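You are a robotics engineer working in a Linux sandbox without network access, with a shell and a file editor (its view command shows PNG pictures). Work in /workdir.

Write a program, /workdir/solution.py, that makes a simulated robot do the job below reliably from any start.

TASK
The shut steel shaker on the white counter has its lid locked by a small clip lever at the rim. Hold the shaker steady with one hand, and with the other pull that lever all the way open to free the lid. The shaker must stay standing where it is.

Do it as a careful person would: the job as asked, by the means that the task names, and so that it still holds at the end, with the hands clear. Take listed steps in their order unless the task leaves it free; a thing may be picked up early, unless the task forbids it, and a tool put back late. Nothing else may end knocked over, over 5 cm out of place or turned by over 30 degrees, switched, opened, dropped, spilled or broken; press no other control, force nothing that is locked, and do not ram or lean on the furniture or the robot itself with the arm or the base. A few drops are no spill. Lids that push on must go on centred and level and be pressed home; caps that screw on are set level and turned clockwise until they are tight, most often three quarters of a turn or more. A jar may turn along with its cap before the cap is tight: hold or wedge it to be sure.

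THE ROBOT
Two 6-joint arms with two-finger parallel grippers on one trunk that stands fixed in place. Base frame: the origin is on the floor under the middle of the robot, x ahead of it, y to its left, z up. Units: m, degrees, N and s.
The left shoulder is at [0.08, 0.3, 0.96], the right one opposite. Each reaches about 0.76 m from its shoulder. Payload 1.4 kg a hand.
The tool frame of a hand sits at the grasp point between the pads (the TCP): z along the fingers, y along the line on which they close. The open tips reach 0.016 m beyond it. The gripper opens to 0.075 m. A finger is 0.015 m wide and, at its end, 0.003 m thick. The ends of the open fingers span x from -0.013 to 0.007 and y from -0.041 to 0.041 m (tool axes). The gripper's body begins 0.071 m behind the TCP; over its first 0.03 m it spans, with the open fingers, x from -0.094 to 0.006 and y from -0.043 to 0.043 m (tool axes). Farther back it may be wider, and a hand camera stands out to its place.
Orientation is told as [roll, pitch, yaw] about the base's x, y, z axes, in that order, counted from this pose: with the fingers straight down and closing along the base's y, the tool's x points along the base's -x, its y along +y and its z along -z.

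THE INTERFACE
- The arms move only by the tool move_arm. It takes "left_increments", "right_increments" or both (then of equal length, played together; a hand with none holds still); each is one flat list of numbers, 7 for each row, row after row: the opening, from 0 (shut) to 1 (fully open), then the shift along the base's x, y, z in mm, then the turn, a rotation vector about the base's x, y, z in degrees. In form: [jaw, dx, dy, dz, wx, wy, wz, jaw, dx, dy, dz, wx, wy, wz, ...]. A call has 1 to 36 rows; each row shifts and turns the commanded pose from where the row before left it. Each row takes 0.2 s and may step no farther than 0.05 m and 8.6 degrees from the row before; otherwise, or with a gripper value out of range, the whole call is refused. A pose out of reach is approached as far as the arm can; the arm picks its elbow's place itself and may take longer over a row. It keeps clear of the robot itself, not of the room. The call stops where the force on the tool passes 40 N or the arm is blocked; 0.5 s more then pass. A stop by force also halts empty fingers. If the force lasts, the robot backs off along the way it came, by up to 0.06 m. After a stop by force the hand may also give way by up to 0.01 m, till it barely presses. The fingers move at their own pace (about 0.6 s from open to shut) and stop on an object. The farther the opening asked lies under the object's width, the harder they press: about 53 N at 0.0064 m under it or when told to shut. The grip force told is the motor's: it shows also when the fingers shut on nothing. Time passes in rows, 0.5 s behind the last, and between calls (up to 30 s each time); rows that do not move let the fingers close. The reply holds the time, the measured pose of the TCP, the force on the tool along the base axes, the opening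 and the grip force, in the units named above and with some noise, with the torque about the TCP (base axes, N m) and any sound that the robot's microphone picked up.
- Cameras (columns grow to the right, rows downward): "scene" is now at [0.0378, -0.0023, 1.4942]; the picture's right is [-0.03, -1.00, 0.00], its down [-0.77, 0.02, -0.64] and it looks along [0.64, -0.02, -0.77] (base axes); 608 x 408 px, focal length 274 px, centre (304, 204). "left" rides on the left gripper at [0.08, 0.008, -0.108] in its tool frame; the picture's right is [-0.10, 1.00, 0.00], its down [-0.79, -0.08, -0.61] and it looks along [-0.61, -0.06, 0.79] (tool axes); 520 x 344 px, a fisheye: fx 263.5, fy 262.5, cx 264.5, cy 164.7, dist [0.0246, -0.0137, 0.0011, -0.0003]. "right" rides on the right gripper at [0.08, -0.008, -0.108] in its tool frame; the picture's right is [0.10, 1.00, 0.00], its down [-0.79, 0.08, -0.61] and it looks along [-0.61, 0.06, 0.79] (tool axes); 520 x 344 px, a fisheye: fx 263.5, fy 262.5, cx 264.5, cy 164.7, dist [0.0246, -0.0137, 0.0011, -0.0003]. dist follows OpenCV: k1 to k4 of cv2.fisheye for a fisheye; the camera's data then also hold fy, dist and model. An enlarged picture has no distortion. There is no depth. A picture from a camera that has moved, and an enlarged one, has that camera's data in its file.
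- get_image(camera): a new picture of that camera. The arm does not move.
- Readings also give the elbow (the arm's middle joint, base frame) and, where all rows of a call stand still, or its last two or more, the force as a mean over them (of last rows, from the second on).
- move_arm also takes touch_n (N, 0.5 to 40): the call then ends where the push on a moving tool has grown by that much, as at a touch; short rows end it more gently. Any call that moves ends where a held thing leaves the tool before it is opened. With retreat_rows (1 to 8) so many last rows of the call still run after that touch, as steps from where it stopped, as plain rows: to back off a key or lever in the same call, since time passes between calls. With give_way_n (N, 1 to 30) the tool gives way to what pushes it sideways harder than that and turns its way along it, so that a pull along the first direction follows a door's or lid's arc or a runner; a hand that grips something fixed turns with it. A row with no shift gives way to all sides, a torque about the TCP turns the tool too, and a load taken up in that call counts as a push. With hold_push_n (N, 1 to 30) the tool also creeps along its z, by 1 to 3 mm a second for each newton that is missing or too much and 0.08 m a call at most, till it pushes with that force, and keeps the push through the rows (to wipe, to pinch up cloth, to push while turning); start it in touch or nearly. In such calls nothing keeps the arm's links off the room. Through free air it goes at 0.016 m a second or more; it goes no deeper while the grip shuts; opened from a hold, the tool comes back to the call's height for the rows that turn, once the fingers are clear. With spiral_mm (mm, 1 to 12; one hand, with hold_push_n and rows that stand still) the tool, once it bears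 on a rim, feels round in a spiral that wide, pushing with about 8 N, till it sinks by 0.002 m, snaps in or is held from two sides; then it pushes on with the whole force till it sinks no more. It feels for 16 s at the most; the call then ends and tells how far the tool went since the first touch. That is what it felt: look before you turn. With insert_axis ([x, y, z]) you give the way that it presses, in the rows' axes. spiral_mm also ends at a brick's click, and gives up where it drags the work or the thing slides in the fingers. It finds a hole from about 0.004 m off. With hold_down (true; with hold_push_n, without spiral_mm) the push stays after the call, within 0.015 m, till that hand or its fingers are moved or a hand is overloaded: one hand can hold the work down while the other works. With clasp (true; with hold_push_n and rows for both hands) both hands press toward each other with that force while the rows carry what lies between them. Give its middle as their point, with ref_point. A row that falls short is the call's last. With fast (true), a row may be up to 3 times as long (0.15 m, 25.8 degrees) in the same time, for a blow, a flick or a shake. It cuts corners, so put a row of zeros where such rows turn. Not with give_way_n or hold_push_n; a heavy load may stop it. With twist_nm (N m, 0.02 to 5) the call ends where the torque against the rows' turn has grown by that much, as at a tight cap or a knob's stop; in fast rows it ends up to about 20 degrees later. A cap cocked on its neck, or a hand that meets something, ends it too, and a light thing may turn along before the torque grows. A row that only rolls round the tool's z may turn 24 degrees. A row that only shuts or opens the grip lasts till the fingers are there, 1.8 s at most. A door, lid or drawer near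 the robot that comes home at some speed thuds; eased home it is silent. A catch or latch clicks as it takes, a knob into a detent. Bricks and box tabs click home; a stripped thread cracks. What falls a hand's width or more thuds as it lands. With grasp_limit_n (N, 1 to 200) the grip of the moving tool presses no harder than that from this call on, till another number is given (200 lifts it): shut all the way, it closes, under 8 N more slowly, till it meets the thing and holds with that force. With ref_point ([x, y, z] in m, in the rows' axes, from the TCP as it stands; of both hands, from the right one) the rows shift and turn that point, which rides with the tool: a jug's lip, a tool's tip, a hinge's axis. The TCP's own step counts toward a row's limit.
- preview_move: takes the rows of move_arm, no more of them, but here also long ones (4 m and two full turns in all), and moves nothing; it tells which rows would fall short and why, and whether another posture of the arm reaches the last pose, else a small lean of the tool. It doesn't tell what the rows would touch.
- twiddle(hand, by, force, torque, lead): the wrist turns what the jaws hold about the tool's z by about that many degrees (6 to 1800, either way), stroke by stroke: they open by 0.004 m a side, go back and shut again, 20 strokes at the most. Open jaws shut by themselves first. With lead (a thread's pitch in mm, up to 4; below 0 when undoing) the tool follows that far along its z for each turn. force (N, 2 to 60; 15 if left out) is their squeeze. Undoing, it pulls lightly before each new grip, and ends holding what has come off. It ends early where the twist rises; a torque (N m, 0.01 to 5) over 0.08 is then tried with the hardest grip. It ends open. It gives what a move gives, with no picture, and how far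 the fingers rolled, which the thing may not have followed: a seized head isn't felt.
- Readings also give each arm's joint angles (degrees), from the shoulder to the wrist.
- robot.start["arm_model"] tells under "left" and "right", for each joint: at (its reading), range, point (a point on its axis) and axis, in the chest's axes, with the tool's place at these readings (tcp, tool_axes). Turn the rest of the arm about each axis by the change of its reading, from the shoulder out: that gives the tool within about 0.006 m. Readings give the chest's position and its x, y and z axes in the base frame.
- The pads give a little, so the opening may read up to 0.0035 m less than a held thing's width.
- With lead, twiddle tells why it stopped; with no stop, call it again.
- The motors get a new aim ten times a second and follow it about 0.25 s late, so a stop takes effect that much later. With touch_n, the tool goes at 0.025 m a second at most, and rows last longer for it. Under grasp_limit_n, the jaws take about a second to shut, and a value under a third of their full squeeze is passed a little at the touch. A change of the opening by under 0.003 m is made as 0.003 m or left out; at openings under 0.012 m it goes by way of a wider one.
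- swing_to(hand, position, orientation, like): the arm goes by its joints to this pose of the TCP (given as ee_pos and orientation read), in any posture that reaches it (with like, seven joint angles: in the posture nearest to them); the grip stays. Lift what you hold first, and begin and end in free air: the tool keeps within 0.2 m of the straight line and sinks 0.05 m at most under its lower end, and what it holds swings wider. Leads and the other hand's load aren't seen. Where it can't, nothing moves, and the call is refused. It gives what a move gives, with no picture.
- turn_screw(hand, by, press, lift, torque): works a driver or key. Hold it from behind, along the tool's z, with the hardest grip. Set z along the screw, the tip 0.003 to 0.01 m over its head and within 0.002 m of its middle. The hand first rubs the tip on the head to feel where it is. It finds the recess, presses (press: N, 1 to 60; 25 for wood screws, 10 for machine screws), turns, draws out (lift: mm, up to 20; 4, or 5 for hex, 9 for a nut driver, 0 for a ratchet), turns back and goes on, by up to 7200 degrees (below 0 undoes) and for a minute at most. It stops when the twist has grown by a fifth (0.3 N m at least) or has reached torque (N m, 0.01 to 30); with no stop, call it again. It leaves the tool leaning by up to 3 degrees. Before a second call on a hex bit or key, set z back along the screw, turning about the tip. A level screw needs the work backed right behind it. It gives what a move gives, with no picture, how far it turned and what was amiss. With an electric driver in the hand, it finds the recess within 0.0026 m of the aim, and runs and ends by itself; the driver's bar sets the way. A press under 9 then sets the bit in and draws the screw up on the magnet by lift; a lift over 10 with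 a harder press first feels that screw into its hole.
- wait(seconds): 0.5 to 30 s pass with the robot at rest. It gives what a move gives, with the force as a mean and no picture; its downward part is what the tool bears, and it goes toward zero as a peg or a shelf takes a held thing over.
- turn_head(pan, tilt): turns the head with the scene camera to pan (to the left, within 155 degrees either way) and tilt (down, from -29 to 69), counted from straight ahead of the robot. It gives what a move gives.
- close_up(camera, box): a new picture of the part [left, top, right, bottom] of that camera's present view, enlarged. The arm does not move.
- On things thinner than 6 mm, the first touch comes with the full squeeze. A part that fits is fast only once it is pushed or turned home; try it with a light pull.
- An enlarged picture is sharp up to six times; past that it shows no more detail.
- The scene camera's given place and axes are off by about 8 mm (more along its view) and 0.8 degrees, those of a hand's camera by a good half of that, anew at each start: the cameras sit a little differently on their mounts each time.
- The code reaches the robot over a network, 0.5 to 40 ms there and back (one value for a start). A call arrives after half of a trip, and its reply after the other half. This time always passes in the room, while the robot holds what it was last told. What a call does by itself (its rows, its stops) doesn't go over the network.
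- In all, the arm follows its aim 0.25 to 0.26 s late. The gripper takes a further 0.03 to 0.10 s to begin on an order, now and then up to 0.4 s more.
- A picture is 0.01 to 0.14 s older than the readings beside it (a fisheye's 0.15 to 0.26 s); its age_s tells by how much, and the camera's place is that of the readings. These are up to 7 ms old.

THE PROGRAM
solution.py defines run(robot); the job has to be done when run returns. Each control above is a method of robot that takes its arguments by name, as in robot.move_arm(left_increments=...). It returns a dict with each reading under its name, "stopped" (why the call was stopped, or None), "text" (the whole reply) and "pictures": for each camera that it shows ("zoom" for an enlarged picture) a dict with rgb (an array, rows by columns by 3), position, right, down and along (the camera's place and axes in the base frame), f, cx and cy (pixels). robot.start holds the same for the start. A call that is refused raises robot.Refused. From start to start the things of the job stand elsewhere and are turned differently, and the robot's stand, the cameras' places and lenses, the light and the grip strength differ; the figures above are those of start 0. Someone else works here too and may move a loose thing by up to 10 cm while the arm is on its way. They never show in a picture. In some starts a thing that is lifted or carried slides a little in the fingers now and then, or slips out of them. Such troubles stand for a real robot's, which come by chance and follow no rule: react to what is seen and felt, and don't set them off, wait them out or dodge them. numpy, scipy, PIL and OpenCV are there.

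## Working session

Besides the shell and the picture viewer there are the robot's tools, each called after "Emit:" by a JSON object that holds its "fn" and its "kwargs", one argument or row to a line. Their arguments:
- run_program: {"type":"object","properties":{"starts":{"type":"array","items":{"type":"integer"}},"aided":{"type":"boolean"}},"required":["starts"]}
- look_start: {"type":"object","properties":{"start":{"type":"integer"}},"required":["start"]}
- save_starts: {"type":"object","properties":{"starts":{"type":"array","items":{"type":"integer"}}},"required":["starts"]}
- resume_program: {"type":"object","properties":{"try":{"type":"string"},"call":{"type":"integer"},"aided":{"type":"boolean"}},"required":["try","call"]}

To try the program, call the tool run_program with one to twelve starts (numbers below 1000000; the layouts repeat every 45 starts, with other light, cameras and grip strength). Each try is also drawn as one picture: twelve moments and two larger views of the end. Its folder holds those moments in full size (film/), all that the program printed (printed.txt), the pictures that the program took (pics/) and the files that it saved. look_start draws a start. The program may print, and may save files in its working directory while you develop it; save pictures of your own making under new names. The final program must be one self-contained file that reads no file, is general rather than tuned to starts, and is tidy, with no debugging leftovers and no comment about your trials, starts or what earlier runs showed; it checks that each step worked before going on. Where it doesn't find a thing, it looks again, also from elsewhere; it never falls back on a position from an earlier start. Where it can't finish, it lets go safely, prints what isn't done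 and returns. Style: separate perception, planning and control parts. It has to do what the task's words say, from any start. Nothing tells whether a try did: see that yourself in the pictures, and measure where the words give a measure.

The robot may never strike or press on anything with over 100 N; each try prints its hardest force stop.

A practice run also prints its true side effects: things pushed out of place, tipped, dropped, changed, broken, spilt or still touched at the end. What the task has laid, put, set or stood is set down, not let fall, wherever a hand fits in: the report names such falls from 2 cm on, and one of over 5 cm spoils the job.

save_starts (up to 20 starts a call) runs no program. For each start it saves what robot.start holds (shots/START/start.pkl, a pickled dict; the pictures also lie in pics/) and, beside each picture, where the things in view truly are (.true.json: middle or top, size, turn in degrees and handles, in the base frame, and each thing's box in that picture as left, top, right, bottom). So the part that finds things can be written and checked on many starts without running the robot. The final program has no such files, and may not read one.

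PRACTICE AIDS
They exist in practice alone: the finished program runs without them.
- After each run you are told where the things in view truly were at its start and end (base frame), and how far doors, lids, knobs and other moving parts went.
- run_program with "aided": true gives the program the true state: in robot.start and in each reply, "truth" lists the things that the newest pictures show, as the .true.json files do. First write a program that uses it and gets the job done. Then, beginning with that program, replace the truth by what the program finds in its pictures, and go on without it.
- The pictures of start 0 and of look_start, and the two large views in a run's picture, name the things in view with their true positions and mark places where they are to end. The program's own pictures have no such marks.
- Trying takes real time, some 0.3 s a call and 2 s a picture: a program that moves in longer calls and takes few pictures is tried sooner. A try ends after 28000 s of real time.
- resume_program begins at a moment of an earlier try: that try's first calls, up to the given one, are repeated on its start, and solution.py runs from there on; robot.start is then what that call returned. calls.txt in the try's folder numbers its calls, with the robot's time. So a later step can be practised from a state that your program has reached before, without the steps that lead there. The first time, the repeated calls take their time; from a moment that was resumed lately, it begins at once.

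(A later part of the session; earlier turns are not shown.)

```bash
cd /workdir/dev; cat f_job.py; cat harness.py
```

```text
# ---------------------------------------------------------------------------
# The job
# ---------------------------------------------------------------------------

ATTEMPTS = 6
GRIPS = 8
HEAD_TURNS = ((0, 45), (20, 48), (-20, 48), (0, 60))
SCENE_SCORE, HAND_SCORE = 0.16, 0.13  # least scores of a fit that is to be believed
ROUGH = (0.01, 0.01, 0.01)  # tolerances along the tool's axes
COARSE = (0.004, 0.003, 0.003)
FINE = (0.0025, 0.0015, 0.0008)
HOLD_TOLERANCE = (0.02, 0.02, 0.012)
SEATING = 0.0013  # how far the lower fingertip is moved towards the wall at a time
NARROWEST_HOLD = 0.048
FULL_SQUEEZE, SOFT_SQUEEZE = 200, 35  # N; the soft grip slips at the lever's stop
SWING_STEP = 14.0
WIDTH_TOLERANCE = 0.0025
GREATEST_TILT = 3.5
LEVER_OPEN, LEVER_NEARLY_OPEN = LEVER_TRAVEL - 3, LEVER_TRAVEL - 6


class Job:
    def __init__(self, robot):
        self.body = Body(robot)
        self.arms = self.body.arms
        self.frames = {}  # the shaker's pose in the terms of each arm's own readings
        self.planner = Planner({side: arm.kinematics for side, arm in self.arms.items()}, self.frames)
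        self.holder = self.puller = None  # arms that are close to the shaker
        self.lever, self.lever_touched, self.opened = 0.0, False, False

    def get_ready(self):
        """Lifts the hands over the counter and calibrates their cameras."""
        self.body.glide({arm: lifted_pose(side) for side, arm in self.arms.items()}, TRAVEL)
        pending = list(self.arms.values())
        for swing in (0, 20, -20):
            if pending:
                self.body.drive({arm: [arm.angles_for(ready_pose(arm.side, swing))]
                                 for arm in pending}, TRAVEL, rest=1)
                pending = [arm for arm in pending if not self.body.calibrate(arm)]

    def survey(self):
        """The shaker's pose and its lever's angle, as the head sees them."""
        for turn in (None, *HEAD_TURNS):
            if turn:
                self.body.robot.turn_head(pan=turn[0], tilt=turn[1])
            wide = self.body.scene_view()
            for place in likely_places(wide):
                view = self.body.close_up("scene", wide.box_round(place + 0.09 * EZ, 0.13))
                pose, score = fit_anew(view, place)
                if score > SCENE_SCORE:
                    return on_counter(pose, view.eye), lever_angle(view, pose)
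        raise Setback("the shaker was not found")

    def look(self, arm, wide=False, lever_known=True):
        """Finds the shaker anew with a hand's camera, near where that arm expects it."""
        guess = self.frames[arm.side]
        view = self.body.hand_view(arm, guess.apply(0.125 * EZ), 0.095)
        pose, score = track(view, guess, self.lever if lever_known else None, wide)
        shift = norm(pose.apply(UPPER_MIDDLE) - guess.apply(UPPER_MIDDLE))
        if score < HAND_SCORE or shift > (0.05 if wide else 0.02):
            raise Setback(f"the {arm.side} hand does not see the shaker where it was")
        self.frames[arm.side] = pose
        return view

    def read_lever(self):
        """Measures the lever's angle from the side, with the holding hand's camera."""
        view = self.look(self.holder, lever_known=False)
        self.lever = lever_angle(view, self.frames[self.holder.side])

    def place(self, arm, hand, tolerance, pace=CREEP):
        """Brings a hand to a pose in the shaker's frame, and looks from there."""
        self.body.settle(arm, self.frames[arm.side] @ hand, tolerance, pace)
        self.look(arm)

    def is_at(self, arm, hand, tolerance):
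        return within(arm.pose, self.frames[arm.side] @ hand, tolerance)

    def travel(self, goals):
        """Takes both hands to poses in the base frame, clear of the shaker."""
        self.body.drive({arm: self.planner.route(side, arm.angles, arm.angles_for(goals[side]))
                         for side, arm in self.arms.items()}, TRAVEL, rest=1)

    def make_plan(self, pullers=tuple(SIDES)):
        plan = self.planner.plan(self.lever, pullers)
        if plan is None:
            raise Setback("the shaker is out of reach")
        return plan

    def approach(self, shaker):
        """Brings both hands to where they see the shaker, and plans by what they see."""
        self.frames.update(dict.fromkeys(SIDES, shaker))
        plan = self.make_plan()
        self.arms[plan.holder].jaw = 1.0
        self.arms[plan.puller].jaw = PINCH_OPENING / JAW_TRAVEL
        self.travel({side: shaker @ lookout for side, lookout in plan.lookouts.items()})
        for arm in self.arms.values():
            self.look(arm, wide=True)
        return self.make_plan([plan.puller])

    def hold(self, plan):
        """Presses one fingertip on the lid and seats the other against the wall."""
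        arm = self.holder = self.arms[plan.holder]
        hover = plan.hold.shifted(0.005 * EZ)
        self.place(arm, hover.backed(0.05), COARSE, TRAVEL)
        self.place(arm, hover.backed(NEAR), COARSE)
        self.place(arm, hover.backed(0.002), (0.002, 0.002, 0.001))
        self.body.press_down(arm, self.frames[arm.side] @ plan.hold)
        self.look(arm)
        self.secure_hold(plan)

    def secure_hold(self, plan):
        """Checks that the lid bears the hand, and snugs its lower fingertip up to the wall."""
        arm = self.holder
        if not self.is_at(arm, plan.hold, HOLD_TOLERANCE):
            raise Setback("the holding hand does not rest on the shaker")
        closing = max(0.0032, SEATING / -plan.hold.R[2, 2])
        if arm.opening - closing > NARROWEST_HOLD:
            self.body.narrow(arm, closing)

    def next_stroke(self):
        stroke = self.planner.stroke(self.puller.side, self.lever)
        if stroke is None:
            raise Setback("the lever is out of reach")
        return stroke

    def pinch(self, depth):
        """Closes the jaws on the lever's sides; returns the stroke that is possible from there."""
        self.place(self.puller, self.next_stroke().pinch.backed(CLEAR), COARSE, (0.015, 5.0))
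        stroke = self.next_stroke()
        self.place(self.puller, stroke.pinch.backed(NEAR), COARSE)
        hand = stroke.pinch.backed(-depth)
        for _ in range(2):
            self.place(self.puller, hand, FINE)
            if self.is_at(self.puller, hand, 1.5 * np.array(FINE)):
                break
        self.lever_touched = True
        self.body.set_jaws(self.puller, 0.0,
                           FULL_SQUEEZE if self.lever < DETENT_PASSED else SOFT_SQUEEZE)
        return stroke

    def swing(self, angle):
        """Turns the hand, and the lever with it, about the lever's pivot."""
        arm, frame = self.puller, self.frames[self.puller.side]
        hand = frame.inverse() @ arm.pose
        route = [arm.aim(arm.angles_for(frame @ lever_motion(part) @ hand))
                 for part in np.linspace(0, angle, 2 + int(abs(angle) / 3))[1:]]
        self.body.drive({arm: route}, CREEP, rest=2)

    def pull(self, plan, stroke):
        """Swings the pinched lever step by step, and sets the shaker down if it tips along."""
        arm, steps = self.puller, int(np.ceil(stroke.swing / SWING_STEP))
        upright = self.frames[arm.side]
        for _ in range(steps):
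            self.secure_hold(plan)
            self.swing(stroke.swing / steps)
            self.look(arm, lever_known=False)
            tilt = upright.step_to(self.frames[arm.side])[1] @ upright.R[:, 1]
            if tilt > GREATEST_TILT:
                self.swing(-tilt)
                break

    def back_off(self, arm, distance, pace=CREEP):
        self.body.settle(arm, arm.pose.backed(distance), ROUGH, pace)

    def open_lever(self, plan):
        """Grips and swings, again and again, till the lever stands at its stop."""
        arm = self.puller = self.arms[plan.puller]
        self.place(arm, self.next_stroke().pinch.backed(0.06), COARSE, TRAVEL)
        depth = 0.0
        for _ in range(GRIPS):
            stroke = self.pinch(depth)
            misfit = arm.opening - LEVER_WIDTH
            if abs(misfit) < WIDTH_TOLERANCE:
                self.pull(plan, stroke)
            self.body.set_jaws(arm, PINCH_OPENING)
            self.back_off(arm, CLEAR)
            self.read_lever()
            self.look(arm)
            if abs(misfit) < WIDTH_TOLERANCE and stroke.to_stop and self.lever >= LEVER_OPEN:
                return
            if misfit > WIDTH_TOLERANCE:
                depth -= 0.0015
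            else:
                depth = depth + 0.001 if self.lever < DETENT_PASSED else 0.0
        raise Setback("the lever does not open")

    def withdraw(self):
        """Lets go, the lever first, and takes both hands well away."""
        if arm := self.puller:
            self.body.set_jaws(arm, PINCH_OPENING)
            self.back_off(arm, CLEAR, STEADY)
            self.puller = None
        if arm := self.holder:
            self.body.set_jaws(arm, JAW_TRAVEL)
            lifted = arm.angles_for(arm.pose.shifted(0.008 * EZ).backed(0.003))
            self.body.drive({arm: [lifted + arm.lags.mean(0)]}, STEADY, rest=1)
            self.back_off(arm, 2 * CLEAR, STEADY)
            self.holder = None
        if self.frames:
            self.travel({side: ready_pose(side) for side in SIDES})

    def attempt(self):
        """Does what is left to do; True once the head sees that nothing is left."""
        self.withdraw()
        shaker, lever = self.survey()
        if self.opened and lever >= LEVER_NEARLY_OPEN:
            return True
        self.lever, self.opened = lever if self.lever_touched else 0.0, False
        plan = self.approach(shaker)
        self.hold(plan)
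        self.open_lever(plan)
        self.opened = True
        return False

    def run(self):
        self.get_ready()
        for _ in range(ATTEMPTS):
            try:
                if self.attempt():
                    print("Done: the lever is open and the shaker stands.")
                    return
            except (Setback, self.body.robot.Refused) as trouble:
                print(f"Beginning again: {trouble}")
        self.withdraw()
        print("Not done: the lever is not known to be open.")


def run(robot):
    Job(robot).run()


# ======================= development harness (not part of the final file)
import pickle as _pk,builtins as _bi
_LOG=open('log.txt','w')
def print(*a):
    _bi.print(*a,file=_LOG,flush=True)
    if str(a[0]).startswith(('END','Beginning','Done','Not done','   !!')): _bi.print(*a)
np.set_printoptions(precision=1,suppress=True,linewidth=220)
_ST={'truth':None,'n':0,'clock':0,'log':[],'first':None,'maxtilt':0,'maxshift':0}
def _tr():
    t=_ST['truth']
    if not t: return ''
    b=[x for x in t if 'yaw' in x];c=[x for x in t if x['name'].endswith('clip')]
    o=''
    if b:
        b=b[0];_ST['first']=_ST['first'] or b;f=_ST['first']
        o+=f" T:d={((np.array(b['centre'])-f['centre'])*1e3).round().astype(int)} yaw{wrap(b['yaw']-f['yaw']):+.0f} tilt{b['tilt']}"
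    if c: o+=f" lev={c[0]['now']}"
    return o
class _Proxy:
    def __init__(s,r): s._r=r;s.start=r.start;s.Refused=r.Refused;_ST['truth']=r.start.get('truth');_tr()
    def __getattr__(s,k):
        def f(**kw):
            r=_ST['reply']=getattr(s._r,k)(**kw);_ST['n']+=1
            if r.get('truth'):
                _ST['truth']=r['truth']
                for b in r['truth']:
                    if 'tilt' in b: _ST['maxtilt']=max(_ST['maxtilt'],b['tilt'])
            _ST['clock']=r.get('clock',_ST['clock'])
            if k=='move_arm':
                ex=[l for l in r['text'].split('\n') if not l.startswith(('left_','right_','clock','chest','head','left joints','right joints','stops so far'))]
                if ex: print('   !!',ex)
            return r
        return f
def _wrap(cls,name,after):
    old=getattr(cls,name)
    def new(self,*a,**k):
        n=_ST['n'];r=old(self,*a,**k);after(self,r,_ST['n']-n,*a,**k);return r
    setattr(cls,name,new)
def _rel(job,arm):
    X=job.frames[arm.side].inverse()@arm.pose;z=X.R[:,2]
    if arm.jaw>.55:
        t=X.apply([[0,s*arm.opening/2,FINGERTIP] for s in(-1,1)]);t=t[np.argsort(t[:,2])];r=np.hypot(t[:,0],t[:,1])
        return f"wallgap {1e3*(r[0]-WALL_RADIUS):.1f} lidgap {1e3*(t[1,2]-np.interp(r[1],*LID_PROFILE)):.1f} r_u {1e3*r[1]:.0f} dip {-np.degrees(np.arcsin(z[2])):.0f} F {arm.force}"
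    return f"tip {X.backed(-FINGERTIP).p*1e3} dip {-np.degrees(np.arcsin(z[2])):.0f} yaw {wrap(bearing(z)-180):.1f} roll {np.degrees(np.arcsin(X.R[2,1])):.1f} o {arm.opening}"
_track=track
def track(view,guess,lever,wide):
    r=_track(view,guess,lever,wide);_ST['last']=(r,guess,wide,lever)
    _ST['log'].append(dict(n=_ST['n'],pic=view.picture,eye=view.eye,guess=(guess.R,guess.p),lever=lever,wide=wide,fit=(r[0].R,r[0].p),score=r[1],truth=_ST['truth'],hands=_ST['hands'](),roles=[getattr(a,'side',None) for a in(_ST['job'].holder,_ST['job'].puller)]))
    return r
def _look(job,r,n,arm,*a,**k):
    (p,sc),g,w,l=_ST['last'];_ST['log'][-1]['side']=arm.side
    print(f"{_ST['n']:3d} look {arm.side[0]}{'W' if w else ' ' if l is not None else '?'} {sc:.2f} mv {g.inverse().apply(p.apply(UPPER_MIDDLE))*1e3-UPPER_MIDDLE*1e3} {g.R.T@g.step_to(p)[1]} | {_rel(job,arm)} |{_tr()}")
_wrap(Job,'read_lever',lambda j,r,n: print(f"    lever read {j.lever}"))
_wrap(Body,'narrow',lambda b,r,n,arm,by: print(f"{_ST['n']:3d} narrow {arm.opening} F {arm.force} grasp {_ST['reply'][arm.side+'_grasp_force']}"))
_wrap(Job,'look',_look)
_wrap(Body,'settle',lambda b,r,n,arm,t,tol,*a,**k: None if within(arm.pose,t,tol) else print('    settle short',n,t.inverse().apply(arm.pose.p)*1e3))
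_wrap(Body,'set_jaws',lambda b,r,n,arm,*a,**k: print(f"{_ST['n']:3d} jaws {arm.side[0]} {a} -> {arm.opening} F {arm.force}{_tr()}"))
_wrap(Body,'calibrate',lambda b,r,n,arm: print('calib',arm.side,r,arm.camera_error*1e3))
_wrap(Job,'survey',lambda j,r,n,*a: print(f"{_ST['n']:3d} survey",r[0].p*1e3,round(bearing(r[0].R[:,0])%360),r[1:],_tr()))
_wrap(Job,'make_plan',lambda j,p,n,*a: print('plan: puller',p.puller,'hold at %.0f from %.0f dip %.0f'%(bearing(p.hold.backed(-.015).p),wrap(bearing(p.hold.R[:,2])+180),-np.degrees(np.arcsin(p.hold.R[2,2])))))
_init=Job.__init__
def _newinit(self,robot):
    _init(self,robot);_ST['job']=self
    _ST['hands']=lambda:{s:(a.pose.R,a.pose.p,a.opening,self.frames[s].R,self.frames[s].p) for s,a in self.arms.items()}
Job.__init__=_newinit
_run=run
def run(robot):
    try: (experiment if 'experiment' in globals() else _run)(_Proxy(robot))
    finally:
        _pk.dump(_ST['log'],open('looks.pkl','wb'));print('END clock',_ST['clock'],'max tilt',_ST['maxtilt'],_tr())
_play=Body.play
def _newplay(self,paths,rest=0,**o):
    tgt={a:(p[-1],a.angles_for(p[-1])) for a,p in paths.items()}
    def rep(tag):
        for a,(p,q) in tgt.items():
            sh,tu=a.pose.step_to(p)
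            if tag or norm(sh)>0.078 or norm(tu)>13: print(f"      {tag} {a.side[0]} rows {len(paths[a])}+{rest} off {sh*1e3} |{norm(sh)*1e3:.0f}| turn {norm(tu):.1f} dq {q-a.angles} q {a.angles} F {a.force}")
    try: _play(self,paths,rest,**o)
    except Setback:
        rep('STOP');raise
    rep('')
Body.play=_newplay
```

```bash
cd /workdir/dev; cat b_percept.py c_percept2.py
```

```text
# ---------------------------------------------------------------------------
# Perception: the shaker's outline is matched to the edges in a picture
# ---------------------------------------------------------------------------

@dataclass(frozen=True)
class Edges:
    """Points on edges, with the edges' directions, weights and parts."""
    points: np.ndarray
    tangents: np.ndarray
    weights: np.ndarray
    parts: np.ndarray

    @staticmethod
    def join(pieces):
        return Edges(*(np.concatenate(field) for field in
                       zip(*((e.points, e.tangents, e.weights, e.parts) for e in pieces))))

    @staticmethod
    def line(start, end, spacing, weight=1.0, part=BODY):
        span = np.subtract(end, start)
        n = max(1, round(norm(span) / spacing))
        return Edges(start + np.outer((np.arange(n) + 0.5) / n, span),
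                     np.tile(unit(span), (n, 1)), np.full(n, weight), np.full(n, part))

    @staticmethod
    def circle(radius, height, spacing, weight):
        n = int(2 * np.pi * radius / spacing)
        angles = np.arange(n) * 2 * np.pi / n
        outward = np.c_[np.cos(angles), np.sin(angles), np.zeros(n)]
        return Edges(radius * outward + height * EZ, np.cross(EZ, outward),
                     np.full(n, weight), np.full(n, BODY))

    def where(self, keep):
        return Edges(self.points[keep], self.tangents[keep], self.weights[keep], self.parts[keep])

    def weighted(self, factors):
        return Edges(self.points, self.tangents, self.weights * factors, self.parts)

    def placed(self, pose):
        return Edges(pose.apply(self.points), self.tangents @ pose.R.T, self.weights, self.parts)


def box_edges(part, corners, eye):
    """The edges of a box that face the eye; silhouettes weigh more than creases."""
    facing = np.array([eye < corners[0], eye > corners[1]], int)
    pieces = []
    for k, a, b in product(range(3), (0, 1), (0, 1)):
        i, j = (k + 1) % 3, (k + 2) % 3
        faces = facing[a, i] + facing[b, j]
        if faces:
            ends = corners.copy()
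            ends[:, i], ends[:, j] = corners[a, i], corners[b, j]
            pieces.append(Edges.line(*ends, 0.003, 1.0 / faces, part))
    return Edges.join(pieces)


def unhidden(starts, rays, boxes):
    """Which rays leave the shaker without passing through it."""
    free = np.ones(len(starts), bool)
    a = (rays[:, :2] ** 2).sum(1)
    b = (starts[:, :2] * rays[:, :2]).sum(1)
    for radius, bottom, top in SOLID_DISCS:
        root = np.sqrt(np.maximum(b * b - a * ((starts[:, :2] ** 2).sum(1) - radius ** 2), 0))
        caps = (np.array([[bottom], [top]]) - starts[:, 2]) / (rays[:, 2] + 1e-12)
        enter = np.maximum(np.maximum((-root - b) / a, caps.min(0)), 0)
        free &= np.minimum((root - b) / a, caps.max(0)) <= enter
    for _, pose, corners in boxes:
        inner = corners + np.array([[1e-4], [-1e-4]])
        sides = (inner[:, None] - pose.inverse().apply(starts)) / (rays @ pose.R + 1e-12)
        free &= sides.max(0).min(1) <= np.maximum(sides.min(0).max(1), 0)
    return free


def outline(eye, lever=0.0, parts=(BODY, LEVER, FITTING)):
    """The shaker's edges that show from `eye`, all in the shaker's frame."""
    pieces = [Edges.circle(FOOT_RADIUS, FOOT_HEIGHT, 0.005, 1.5),
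              Edges.circle(RIM_RADIUS, RIM_TOP, 0.004, 1.3),
              Edges.circle(RIM_RADIUS, RIM_BOTTOM, 0.005, 0.5)]
    graze = np.degrees(np.arccos(min(1.0, WALL_RADIUS / norm(eye[:2]))))
    for side in (-1, 1):
        foot = rot((bearing(eye) + side * graze) * EZ) @ (WALL_RADIUS * EX)
        pieces.append(Edges.line(foot + 0.006 * EZ, foot + RIM_BOTTOM * EZ, 0.004, 1.5))
    boxes = [(part, lever_motion(lever) if part == LEVER else standing(np.zeros(3), turn),
              np.array(corners)) for part, turn, *corners in BOXES if part in parts]
    pieces += [box_edges(part, corners, pose.inverse().apply(eye)).placed(pose)
               for part, pose, corners in boxes]
    edges = Edges.join(pieces)
    rays = unit(eye - edges.points)
    edges = edges.weighted(np.linalg.norm(np.cross(edges.tangents, rays), axis=1))
    return edges.where(unhidden(edges.points + 0.0004 * rays, rays, boxes))


class View:
    """A picture with its camera, and its edge strength for each edge direction."""
    DIRECTIONS = 12

    def __init__(self, picture, eye_shift=0.0):
        self.picture = picture
        self.eye = np.asarray(picture["position"], float) + eye_shift
        self.axes = orthonormal([picture[name] for name in ("right", "down", "along")])
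        self.focal = np.array([picture["f"], picture.get("fy", picture["f"])])
        self.centre = np.array([picture["cx"], picture["cy"]]) - 0.5
        self.size = np.array(picture["rgb"].shape[1::-1])

    def project(self, points):
        local = (points - self.eye) @ self.axes
        if self.picture.get("model") == "fisheye":
            off_axis = np.linalg.norm(local[..., :2], axis=-1, keepdims=True) + 1e-12
            angle = np.arctan2(off_axis, local[..., 2:])
            scale = angle * np.polyval([*self.picture["dist"][::-1], 1.0], angle ** 2) / off_axis
        else:
            scale = 1.0 / np.maximum(local[..., 2:], 1e-3)
        return self.centre + self.focal * local[..., :2] * scale

    def ray(self, pixel):
        """The direction in which a pixel of an undistorted picture looks."""
        return unit(self.axes @ np.append((pixel - self.centre) / self.focal, 1.0))

    def box_round(self, centre, radius):
        """The part of the picture that shows a ball; None if it shows little of it."""
        middle, half = self.project(centre), radius * self.focal / norm(centre - self.eye)
        low, high = np.maximum(middle - half, 0), np.minimum(middle + half, self.size)
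        return [int(v) for v in (*low, *high)] if (high - low > 0.5 * half).all() else None

    def inside(self, pixels):
        return ((pixels >= 1) & (pixels < self.size - 2)).all(-1)

    def trace(self, points, tangents):
        """Pixels, normals and direction indices of edge points."""
        pixels = self.project(points)
        along = unit(self.project(points + 1e-4 * tangents) - pixels)
        normals = along[..., ::-1] * (-1, 1)
        turns = np.arctan2(normals[..., 1], normals[..., 0]) / np.pi
        return pixels, normals, np.round(turns * self.DIRECTIONS).astype(int) % self.DIRECTIONS

    @cached_property
    def log_image(self):
        return cv2.GaussianBlur(np.log(self.picture["rgb"].astype(np.float32) + 25), (0, 0), 0.8)

    @cached_property
    def strength(self):
        y, x = np.mgrid[-6:7, -6:7]
        slopes = []
        for angle in np.arange(self.DIRECTIONS) * np.pi / self.DIRECTIONS:
            across = x * np.cos(angle) + y * np.sin(angle)
            along = y * np.cos(angle) - x * np.sin(angle)
            kernel = across * np.exp(-0.5 * ((across / 0.8) ** 2 + (along / 2.2) ** 2))
            slope = cv2.filter2D(self.log_image, -1, kernel / (kernel * across).sum())
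            slopes.append(np.sqrt((slope ** 2).mean(2)))
        slopes = np.array(slopes)
        grain = max(0.008, 3 * float(np.median(slopes[:, ::4, ::4])))
        clutter = np.array([cv2.GaussianBlur(slope, (0, 0), 4) for slope in slopes])
        edge = np.maximum(slopes - np.roll(slopes, self.DIRECTIONS // 2, axis=0), 0)
        return edge / (edge + grain + clutter)

    def contrast(self, blur):
        """Edge strength above that of the surroundings, spread over `blur` pixels."""
        return np.array([cv2.GaussianBlur(layer, (0, 0), blur) - cv2.GaussianBlur(layer, (0, 0), 8)
                         for layer in self.strength])

    @cached_property
    def fine(self):
        return self.contrast(0.5)

    @cached_property
    def broad(self):
        return self.contrast(2.0)

    def sample(self, layers, pixels, directions):
        inside = self.inside(pixels)
        pixels = pixels * inside[..., None]
        whole = pixels.astype(int)
        (i, j), (u, v) = np.moveaxis(whole, -1, 0), np.moveaxis(pixels - whole, -1, 0)
        upper = layers[directions, j, i] * (1 - u) + layers[directions, j, i + 1] * u
        lower = layers[directions, j + 1, i] * (1 - u) + layers[directions, j + 1, i + 1] * u
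        return inside * (upper * (1 - v) + lower * v)

    def support(self, edges, layers):
        """The mean contrast under those edges that fall within the picture."""
        pixels, _, directions = self.trace(edges.points, edges.tangents)
        shown = max(edges.weights @ self.inside(pixels), 0.5 * edges.weights.sum(), 1e-9)
        return float(edges.weights @ self.sample(layers, pixels, directions) / shown)


def best_shift(layers, pixels, layer_of, weights, reach, stride=1):
    """The shift of all pixels, up to `reach`, with the greatest weighted sum of the layers."""
    padded = np.pad(layers[:, ::stride, ::stride], ((0, 0),) + ((2 * (reach // stride),) * 2,) * 2)
    r = reach // stride
    total = np.zeros((2 * r + 1, 2 * r + 1), np.float32)
    for (x, y), k, weight in zip(np.round(pixels / stride).astype(int) + r, layer_of, weights):
        if 0 <= x < padded.shape[2] - 2 * r and 0 <= y < padded.shape[1] - 2 * r:
            total += np.float32(weight) * padded[k, y:y + 2 * r + 1, x:x + 2 * r + 1]
    row, column = np.unravel_index(total.argmax(), total.shape)
    return total[row, column] / np.abs(weights).sum(), stride * np.array([column - r, row - r])


class Matcher:
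    """Fits the shaker's pose to one view."""

    def __init__(self, view, lever=0.0, parts=(BODY, LEVER, FITTING)):
        self.view, self.lever, self.parts = view, lever, parts

    def edges(self, pose):
        return outline(pose.inverse().apply(self.view.eye), self.lever, self.parts)

    def score(self, pose):
        return self.view.support(self.edges(pose).placed(pose), self.view.fine)

    def refine(self, pose, widths=((6, 5, 4, 3), (3, 2, 2, 1.5), (1.5, 1, 1, 1))):
        """Draws the outline onto the nearest edges, looking ever less far for them."""
        view = self.view
        damping = np.diag(np.repeat([0.01, 0.1], 3) ** -2.0)
        for stage in widths:
            shape = self.edges(pose)
            for width in stage:
                edges, middle = shape.placed(pose), pose.apply(UPPER_MIDDLE)
                pixels, normals, directions = view.trace(edges.points, edges.tangents)
                offsets = np.linspace(-2.5, 2.5, 21)
                probes = pixels[:, None] + normals[:, None] * width * offsets[:, None]
                pull = view.sample(view.strength, probes, directions[:, None]) ** 2
                pull *= np.exp(-0.5 * offsets ** 2)
                mass = pull.sum(1) + 1e-9
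                weights = edges.weights * mass / (mass + 0.3)
                moved = view.project(edges.points + 1e-4 * np.eye(3)[:, None]) - pixels
                slope = (moved * normals).sum(-1).T / (1e-4 * width)
                jacobian = np.c_[slope, np.cross(edges.points - middle, slope)]
                step = 1.4 * np.linalg.solve(jacobian.T @ (jacobian * weights[:, None]) + damping,
                                             jacobian.T @ (weights * (pull @ offsets) / mass))
                pose = pose.turned(np.degrees(step[3:]), middle).shifted(step[:3])
        return pose

    def varied(self, pose, about, scale, roll=0.0, yaw=0.0, nod=0.0):
        """The pose changed so that the point `about` keeps its place in the picture."""
        sight = about - self.view.eye
        turn = roll * unit(sight) + yaw * pose.R[:, 2] + nod * unit(np.cross(sight, EZ))
        return pose.turned(turn, about).shifted((scale - 1) * sight)

    def slide(self, pose, reach):
        """Swings the pose round the eye to where its outline is best supported."""
        view, edges = self.view, self.edges(pose).placed(pose)
        pixels, _, directions = view.trace(edges.points, edges.tangents)
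        score, shift = best_shift(view.broad, pixels, directions, edges.weights, reach, 2)
        middle = view.project(pose.apply(UPPER_MIDDLE))
        swing = np.cross(view.ray(middle), view.ray(middle + shift))
        return score, pose.turned(np.degrees(swing), view.eye)

    def search(self, guess, reach, scales, rolls, hops):
        """The best fit round a guess: a sweep, then hops out of false optima."""
        middle = guess.apply(UPPER_MIDDLE)
        seeds = sorted((self.slide(self.varied(guess, middle, scale, roll), reach)
                        for scale in scales for roll in rolls), key=lambda seed: -seed[0])
        best = max((self.refine(pose) for _, pose in seeds[:4 + len(seeds) // 8]), key=self.score)
        random = np.random.default_rng(0)
        for _ in range(hops):
            points = best.apply(self.edges(best).points)
            points = points[self.view.inside(self.view.project(points))]
            if not len(points):
                break
            trials = [self.varied(best, random.choice(points), random.normal(1, 0.04),
                                  *random.normal(0, (1.5, 3.5, 3.5))) for _ in range(3)]
            _, seed = max((self.slide(trial, 16) for trial in trials), key=lambda seed: seed[0])
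            best = max(best, self.refine(seed), key=self.score)
        return best


def likely_places(view, count=3):
    """Places on the counter where a wide picture may show the shaker, best first."""
    grid = np.mgrid[0.25:0.95:0.005, -0.55:0.55:0.005].reshape(2, -1).T
    places = np.c_[grid, np.full(len(grid), COUNTER_HEIGHT)]
    shape = outline(np.array([0.55, 0.0, view.eye[2] - COUNTER_HEIGHT]), parts=(BODY,))
    shape = shape.where(slice(None, None, 2))
    layers, scores = view.contrast(1.0), []
    for batch in np.array_split(places, 16):
        facing = unit((view.eye - batch) * (1, 1, 0))
        frames = np.stack([facing, np.cross(EZ, facing), np.tile(EZ, (len(batch), 1))], axis=1)
        pixels, _, directions = view.trace(batch[:, None] + shape.points @ frames,
                                           shape.tangents @ frames)
        scores.append(view.sample(layers, pixels, directions) @ shape.weights)
    scores, found = np.concatenate(scores), []
    for _ in range(count):
        found.append(places[scores.argmax()])
        scores[np.linalg.norm(places - found[-1], axis=1) < 0.06] = -np.inf
    return found


def lever_angle(view, pose):
    """How far the lever stands open. It shows best from the side or from above."""
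    eye = pose.inverse().apply(view.eye)

    def support(angle):
        edges = outline(eye, angle)
        return view.support(edges.where(edges.parts == LEVER).placed(pose), view.fine)

    return float(np.clip(max(np.arange(-3, LEVER_TRAVEL + 5, 0.5), key=support), 0, LEVER_TRAVEL))


def fit_anew(view, place):
    """The pose of a shaker that stands near `place`, turned any way, and the fit's score."""
    pose = Matcher(view, parts=(BODY,)).search(standing(place, 0.0), 70, (0.95, 1, 1.05), (0,), 2)
    matcher = Matcher(view, parts=(BODY, FITTING))
    turns = [pose @ standing(np.zeros(3), turn) for turn in range(0, 360, 3)]
    scores = np.array([view.support(matcher.edges(turn).placed(turn), view.broad) for turn in turns])
    peaks = np.flatnonzero((scores >= np.roll(scores, 1)) & (scores >= np.roll(scores, -1)))
    pose = max((matcher.refine(turns[k]) for k in peaks[np.argsort(-scores[peaks])][:4]),
               key=matcher.score)
    return pose, matcher.score(pose)


def on_counter(pose, eye):
    """A fitted pose, slid along the line of sight till it stands upright on the counter."""
    middle = pose.apply(0.09 * EZ)
    middle = eye + (middle - eye) * (COUNTER_HEIGHT + 0.09 - eye[2]) / (middle[2] - eye[2])
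    return standing(middle - 0.09 * EZ, bearing(pose.R[:, 0]))


def track(view, guess, lever, wide):
    """The shaker's pose in a view from close by, and the fit's score. `lever` may be None."""
    matcher = Matcher(view, parts=(BODY, FITTING)) if lever is None else Matcher(view, lever)
    if wide:
        pose = matcher.search(guess, 130, np.linspace(0.85, 1.15, 11), np.linspace(-9, 9, 13), 12)
    else:
        pose = matcher.search(guess, 50, (0.96, 1, 1.04), (-1.5, 0, 1.5), 6)
    return pose, matcher.score(pose)


FINGER_CORNER = np.array([0.0055, 0.0393, 0.0152])  # tool frame, jaws fully open
FINGER_OUTLINE = np.array([
    (-0.0160, 0.0375, 0.0028), (-0.0024, 0.0375, 0.0150), (0.0047, 0.0375, 0.0150),
    FINGER_CORNER, (0.0056, 0.0401, 0.0150), (0.0085, 0.0434, -0.0160)])


def camera_error(view, hand):
    """Where a hand's camera truly sits less where it is told to, in the tool frame.

    The dark, open fingertips serve as marks. None if they do not show clearly.
    """
    grey = view.log_image.mean(2)
    slopes = np.array([cv2.Sobel(grey, cv2.CV_32F, 1, 0), cv2.Sobel(grey, cv2.CV_32F, 0, 1)]) / 8
    slopes /= np.linalg.norm(slopes, axis=0) + 0.03
    corners, rays = [], []
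    for side in (-1, 1):
        path = FINGER_OUTLINE * (1, side, 1)
        edges = Edges.join([Edges.line(a, b, 0.0005) for a, b in zip(path, path[1:])]).placed(hand)
        pixels, normals, _ = view.trace(edges.points, edges.tangents)
        normals *= np.sign(((pixels - pixels.mean(0)) * normals).sum())
        score, shift = best_shift(slopes, np.repeat(pixels, 2, axis=0), (0, 1) * len(pixels),
                                  normals.ravel(), round(0.13 * view.focal[0]))
        if score < 0.3:
            return None
        corners.append(hand.apply(FINGER_CORNER * (1, side, 1)))
        rays.append(view.ray(view.project(corners[-1]) + shift))
    across = [np.eye(3) - np.outer(ray, ray) for ray in rays]
    eye = np.linalg.solve(sum(across), sum(a @ corner for a, corner in zip(across, corners)))
    misfit = max(norm(a @ (corner - eye)) for a, corner in zip(across, corners))
    return hand.R.T @ (eye - view.eye) if misfit < 0.0015 and norm(eye - view.eye) < 0.025 else None
```

```bash
cd /workdir; ls runs | tail -20; cat runs/022_start17/log.txt; cat dev/t_plan.py
```

```text
018_start0
018_start18
018_start3
018_start37
019_start18
019_start3
019_start37
020_start0
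020_start18
020_start3
020_start37
021_start0
021_start18
021_start37
022_start10
022_start17
022_start18
022_start26
022_start35
022_start44
calib left True [ 4.2 -2.7 -5.5]
calib right True [ 3.9 -1.1 -1.6]
  6 survey [731.5  -1.7 900. ] 132 (1.0,)  T:d=[0 0 0] yaw+0 tilt0 lev=0.0
plan: puller left hold at 85 from 85 dip 25
  8 look lW 0.28 mv [-12.4  -5.6  19.5] [-1.9  2.8  0.3] | tip [178.8   3.  175.8] dip 12 yaw -0.4 roll -1.9 o 0.035 | T:d=[0 0 0] yaw+0 tilt0 lev=0.0
  9 look rW 0.30 mv [ -6.7 -11.5  19.8] [-3.1 -1.8 -0.4] | wallgap 115.9 lidgap 47.3 r_u 132 dip 28 F [-3.3 -0.7  0.6] | T:d=[0 0 0] yaw+0 tilt0 lev=0.0
plan: puller left hold at 78 from 78 dip 25
 11 look r  0.32 mv [-0.4  1.5 -1.7] [-0.2 -0.3 -0. ] | wallgap 47.8 lidgap 39.7 r_u 67 dip 25 F [-6.6 -2.5 -1.7] | T:d=[0 0 0] yaw+0 tilt0 lev=0.0
 13 look r  0.30 mv [-0.3  1.8 -0.1] [-0.3  0.2  0.4] | wallgap 15.1 lidgap 17.0 r_u 34 dip 25 F [-8.6 -2.9 -2.7] | T:d=[0 0 0] yaw+0 tilt0 lev=0.0
 15 look r  0.28 mv [-0.5  0.2 -0.2] [-0.1  0.   0.1] | wallgap 3.3 lidgap 7.9 r_u 23 dip 25 F [-9.4 -2.5 -4. ] | T:d=[0 0 0] yaw+0 tilt0 lev=0.0
 17 look r  0.26 mv [-1.5 -0.6 -3.9] [ 0.5  0.1 -0.4] | wallgap 2.8 lidgap -1.5 r_u 21 dip 26 F [-4.9 -1.9  4.4] | T:d=[1 1 0] yaw+0 tilt0 lev=0.0
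 18 narrow 0.0724 F [-9.4 -3.2  2.8] grasp 2.5
 20 look l  0.25 mv [ 0.8 -1.   0.9] [ 0.2  0.2 -0.1] | tip [116.7   1.6 174.6] dip 10 yaw 0.0 roll 0.7 o 0.035 | T:d=[1 1 0] yaw+0 tilt0 lev=0.0
 22 look l  0.28 mv [ 0.8  0.5 -0.3] [ 0.  -0.2  0. ] | tip [ 92.2  -0.7 164.3] dip 10 yaw -0.3 roll 0.4 o 0.035 | T:d=[1 1 0] yaw+0 tilt0 lev=0.0
 24 look l  0.28 mv [-0.2  0.1 -0.4] [ 0.2 -0.   0. ] | tip [ 75.9   0.1 164.9] dip 10 yaw -0.0 roll 0.3 o 0.035 | T:d=[1 1 0] yaw+0 tilt0 lev=0.0
 27 look l  0.27 mv [ 0.7  0.1 -0.6] [-0.   0.2 -0.1] | tip [ 57.1  -0.7 160.2] dip 10 yaw 0.2 roll -0.2 o 0.035 | T:d=[1 1 0] yaw+0 tilt0 lev=0.0
 28 jaws l (0.0, 200) -> 0.019 F [-8.5  2.8  0. ] T:d=[1 1 0] yaw+0 tilt0 lev=0.0
 29 jaws l (0.035,) -> 0.035 F [-5.7  1.2 -1.7] T:d=[1 1 0] yaw+0 tilt0 lev=0.0
 31 look r? 0.24 mv [-0.6 -0.9 -0.4] [ 0.1 -0.1 -0.6] | wallgap 2.5 lidgap -1.2 r_u 22 dip 25 F [-8.4 -2.6  3.4] | T:d=[2 1 0] yaw+0 tilt0 lev=0.0
    lever read 0.0
 32 look l  0.28 mv [ 1.1 -3.6  2.4] [-0.2  0.1 -0. ] | tip [ 87.7   2.9 156.3] dip 11 yaw 0.1 roll -1.0 o 0.035 | T:d=[2 1 0] yaw+0 tilt0 lev=0.0
 34 look l  0.28 mv [-0.7 -0.2  0.3] [-0.1 -0.3 -0.1] | tip [ 93.4  -0.2 165.6] dip 10 yaw 0.1 roll 0.2 o 0.035 | T:d=[2 1 0] yaw+0 tilt0 lev=0.0
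 37 look l  0.27 mv [-0.8  2.5 -2.3] [0.2 0.3 0.1] | tip [ 75.9  -1.7 167.6] dip 10 yaw 0.3 roll 0.2 o 0.035 | T:d=[2 1 0] yaw+0 tilt0 lev=0.0
 39 look l  0.27 mv [-0.   0.8 -0.1] [ 0.1 -0.  -0.1] | tip [ 59.3  -0.9 161.6] dip 10 yaw 0.2 roll 0.1 o 0.035 | T:d=[2 1 0] yaw+0 tilt0 lev=0.0
 40 jaws l (0.0, 200) -> 0.0155 F [-8.8  3.3 -0.1] T:d=[2 2 0] yaw-1 tilt0 lev=-0.0
 41 narrow 0.0686 F [-8.9 -3.   2.9] grasp 1.3
 43 look l? 0.22 mv [ 1.  -1.3  2.3] [ 0.4 -0.4  0.1] | tip [ 66.4   0.1 159.5] dip -0 yaw -0.2 roll 0.4 o 0.0156 | T:d=[3 2 0] yaw-1 tilt0 lev=9.9
 44 narrow 0.066 F [-7.9 -3.3  3.2] grasp 1.6
 46 look l? 0.25 mv [ 3.9  0.3 -1.9] [-0.6 -0.2 -0.7] | tip [ 71.1  -0.  158.2] dip -11 yaw 0.4 roll -0.3 o 0.0156 | T:d=[4 2 0] yaw-1 tilt0 lev=20.1
 47 jaws l (0.035,) -> 0.0346 F [-0.7  0.8  1. ] T:d=[4 2 0] yaw-1 tilt0 lev=20.1
 49 look r? 0.26 mv [ 0.1 -2.5  0.5] [-0.2  0.1 -0.3] | wallgap 2.2 lidgap -1.3 r_u 25 dip 25 F [-4.3 -1.9  6.1] | T:d=[4 2 0] yaw-1 tilt0 lev=20.1
    lever read 20.0
 50 look l  0.25 mv [ 1.7 -1.9  3.2] [-0.3  0.4  0.3] | tip [102.9   1.9 138.5] dip -9 yaw 0.3 roll -1.1 o 0.0346 | T:d=[4 2 0] yaw-1 tilt0 lev=20.1
 52 look l  0.28 mv [-10.5  -0.9  -3.7] [ 0.2  0.2 -0.5] | tip [105.3   1.3 169.7] dip 20 yaw 0.1 roll 0.3 o 0.0346 | T:d=[4 2 0] yaw-1 tilt0 lev=20.1
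 55 look l  0.26 mv [ 3.2 -2.5 -0.3] [ 0.1 -0.2  0.1] | tip [ 77.6   0.8 154.7] dip 15 yaw -0.1 roll -0.1 o 0.0346 | T:d=[4 2 0] yaw-1 tilt0 lev=20.1
 58 look l  0.24 mv [-2.4  3.4 -1.5] [ 0.2 -0.3 -0.2] | tip [ 64.5  -2.4 152.8] dip 15 yaw 0.2 roll 0.1 o 0.0346 | T:d=[4 2 0] yaw-1 tilt0 lev=20.1
 60 look l  0.27 mv [ 0.6 -0.2  1.4] [-0.1  0.4  0.1] | tip [ 61.9  -0.9 149.1] dip 16 yaw 0.1 roll -0.1 o 0.0346 | T:d=[4 2 0] yaw-1 tilt0 lev=20.1
 61 jaws l (0.0, 35) -> 0.0157 F [-1.7  0.8  0.4] T:d=[4 2 0] yaw-1 tilt0 lev=20.1
 62 narrow 0.0625 F [2.3 1.1 5.3] grasp 3.0
 64 look l? 0.22 mv [1.3 0.1 2.2] [ 0.3 -0.5 -0.5] | tip [ 67.9   0.1 146.6] dip 3 yaw -0.1 roll 0.3 o 0.0158 | T:d=[6 2 0] yaw-2 tilt0 lev=32.1
 65 narrow 0.06 F [-9.3 -3.4  2.9] grasp 3.5
 67 look l? 0.24 mv [ 3.3  1.7 -1.7] [-0.3 -0.  -0.7] | tip [ 71.4   0.2 145. ] dip -9 yaw 0.1 roll -0.1 o 0.0158 | T:d=[7 2 0] yaw-2 tilt0 lev=44.2
 68 jaws l (0.035,) -> 0.0348 F [-2.4  0.3  1.2] T:d=[7 2 0] yaw-2 tilt0 lev=44.2
 70 look r? 0.28 mv [-2.4 -2.1  0.3] [ 0.1 -0.  -1.6] | wallgap 2.7 lidgap -2.1 r_u 28 dip 25 F [-4.8 -1.3  4.4] | T:d=[7 2 0] yaw-2 tilt0 lev=44.2
    lever read 43.5
 71 look l  0.24 mv [ 2.7 -2.7  3.3] [-0.3  1.  -0.1] | tip [102.4   4.1 128.2] dip -7 yaw 0.4 roll -0.9 o 0.0348 | T:d=[7 2 0] yaw-2 tilt0 lev=44.2
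 74 look l  0.29 mv [-10.1  -1.5  -3.7] [ 0.1 -0.3 -0.3] | tip [115.6   1.  152.2] dip 19 yaw 0.7 roll 0.3 o 0.0348 | T:d=[7 2 0] yaw-2 tilt0 lev=44.2
 76 look l  0.28 mv [-0.   0.8 -0.5] [ 0.1 -0.1 -0.1] | tip [ 89.5  -1.6 142.3] dip 20 yaw 0.1 roll 0.0 o 0.0348 | T:d=[7 2 0] yaw-2 tilt0 lev=44.3
    settle short 10 [10.   1.2  5.1]
 87 look l  0.27 mv [-1.6 -3.2 -6.5] [ 0.6 -0.5  0.2] | tip [ 74.    1.7 133. ] dip 20 yaw -0.1 roll 0.2 o 0.0348 | T:d=[7 2 0] yaw-2 tilt0 lev=44.3
 96 look l  0.25 mv [-5.4 -5.7 12. ] [-0.5  0.5  0.1] | tip [ 79.3   5.7 125. ] dip 21 yaw -0.3 roll -0.6 o 0.0348 | T:d=[7 2 0] yaw-2 tilt0 lev=44.3
 97 jaws l (0.0, 35) -> 0.0157 F [2.4 0.  0.8] T:d=[6 2 0] yaw-1 tilt0 lev=43.9
 98 narrow 0.0562 F [-6.4 -1.2  4.4] grasp 2.2
100 look l? 0.27 mv [-2.4  2.2  1.7] [ 0.  -0.4 -3.4] | tip [ 80.   -0.7 131.8] dip 15 yaw -0.9 roll -0.4 o 0.0156 | T:d=[9 1 0] yaw-6 tilt0 lev=47.4
101 jaws l (0.035,) -> 0.0346 F [-1.1  0.3 -0.5] T:d=[9 1 0] yaw-7 tilt0 lev=47.3
103 look r? 0.28 mv [-2.2 -2.  -0.1] [ 0.  -0.  -4.4] | wallgap 4.4 lidgap -1.2 r_u 31 dip 25 F [-3.8 -1.2  4. ] | T:d=[9 1 0] yaw-7 tilt0 lev=47.3
    lever read 47.0
104 look l  0.27 mv [ 5.5 -1.2 -4.9] [-0.3  0.1 -0.7] | tip [108.7   4.5 133.5] dip 19 yaw -3.2 roll -4.0 o 0.0346 | T:d=[9 1 0] yaw-7 tilt0 lev=47.3
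105 jaws l (0.035,) -> 0.0346 F [-3.5 -0.3 -4.2] T:d=[9 1 0] yaw-7 tilt0 lev=47.3
107 jaws r (0.075,) -> 0.075 F [-2.5 -1.3  4. ] T:d=[10  1  0] yaw-7 tilt0 lev=47.3
   !! ['stopped in row 16 (left hand): the arm was blocked; the commanded pose is now the measured one']
      STOP l rows 15+1 off [-169.6   -5.7  -44.7] |175| turn 19.0 dq [ -1.2 -42.7  67.5  -6.2   2.3   1.1] q [-6.  41.6  2.  87.8 89.1  1.4] F [-1.4 -0.7 -4.2]
      STOP r rows 15+1 off [-3.2 -1.9  0.5] |4| turn 0.4 dq [-0.4 -0.3  0.1  0.4 -0.  -0.6] q [-6.8 -0.8 69.4 81.2 91.5  3. ] F [ 0.5 -0.1 -0.7]
Beginning again: stopped in row 16 (left hand): the arm was blocked; the commanded pose is now the measured one
   !! ['left hand out of reach, approached as far as the arm can: row 1 (row 1: joint 3, 4 at its end (1 is at the shoulder); short by 0.03 m and 4.0 degrees)']
       l rows 7+1 off [-169.6   -5.7  -44.7] |175| turn 19.0 dq [ -1.2 -42.7  67.5  -6.2   2.3   1.1] q [-6.  41.6  2.  87.8 89.1  1.4] F [-2.5 -0.5 -4. ]
113 survey [741.3  -0.9 900. ] 125 (47.5,)  T:d=[10  1  0] yaw-7 tilt0 lev=47.3
Done: the lever is open and the shaker stands.
END clock 173.9 max tilt 0  T:d=[10  1  0] yaw-7 tilt0 lev=47.3
import pickle,time,sys
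from sol import *
L=pickle.load(open('layouts.pkl','rb'))
def desc(h): 
    z=h.R[:,2];return f"from {wrap(bearing(z)+180):.0f} dip {-np.degrees(np.arcsin(z[2])):.0f}"
for n,(C,th) in enumerate(L):
    d=pickle.load(open(f'../shots/{n}/start.pkl','rb'));K={s:Kinematics(d,s) for s in SIDES}
    S=standing(C,th);t=time.time();pl=Planner(K,dict.fromkeys(SIDES,S));p=pl.plan(0);t=time.time()-t
    if not p: print(n,'NONE');continue
    a=0;st=[]
    while len(st)<6:
        s=pl.stroke(p.puller,a)
        if not s: st.append(None);break
        st.append(f'{desc(s.pinch)[-6:]}/{s.swing:.0f}');a=min(50,a+s.swing)
        if s.to_stop: break
    cam=p.hold.apply([.08,0,-.108])
    print(n,C[:2].round(2),round(th),'P',p.puller[0],'hold at',round(bearing(p.hold.backed(-.015).p)),desc(p.hold),'cam',round(bearing(cam)),'look',[(round(norm(v.p[:2]),2),desc(v)[-6:]) for v in p.lookouts.values()],st,'q',K[p.holder].nearest(S@p.hold,K[p.holder].rest).round(),'%.1fs'%t)
```

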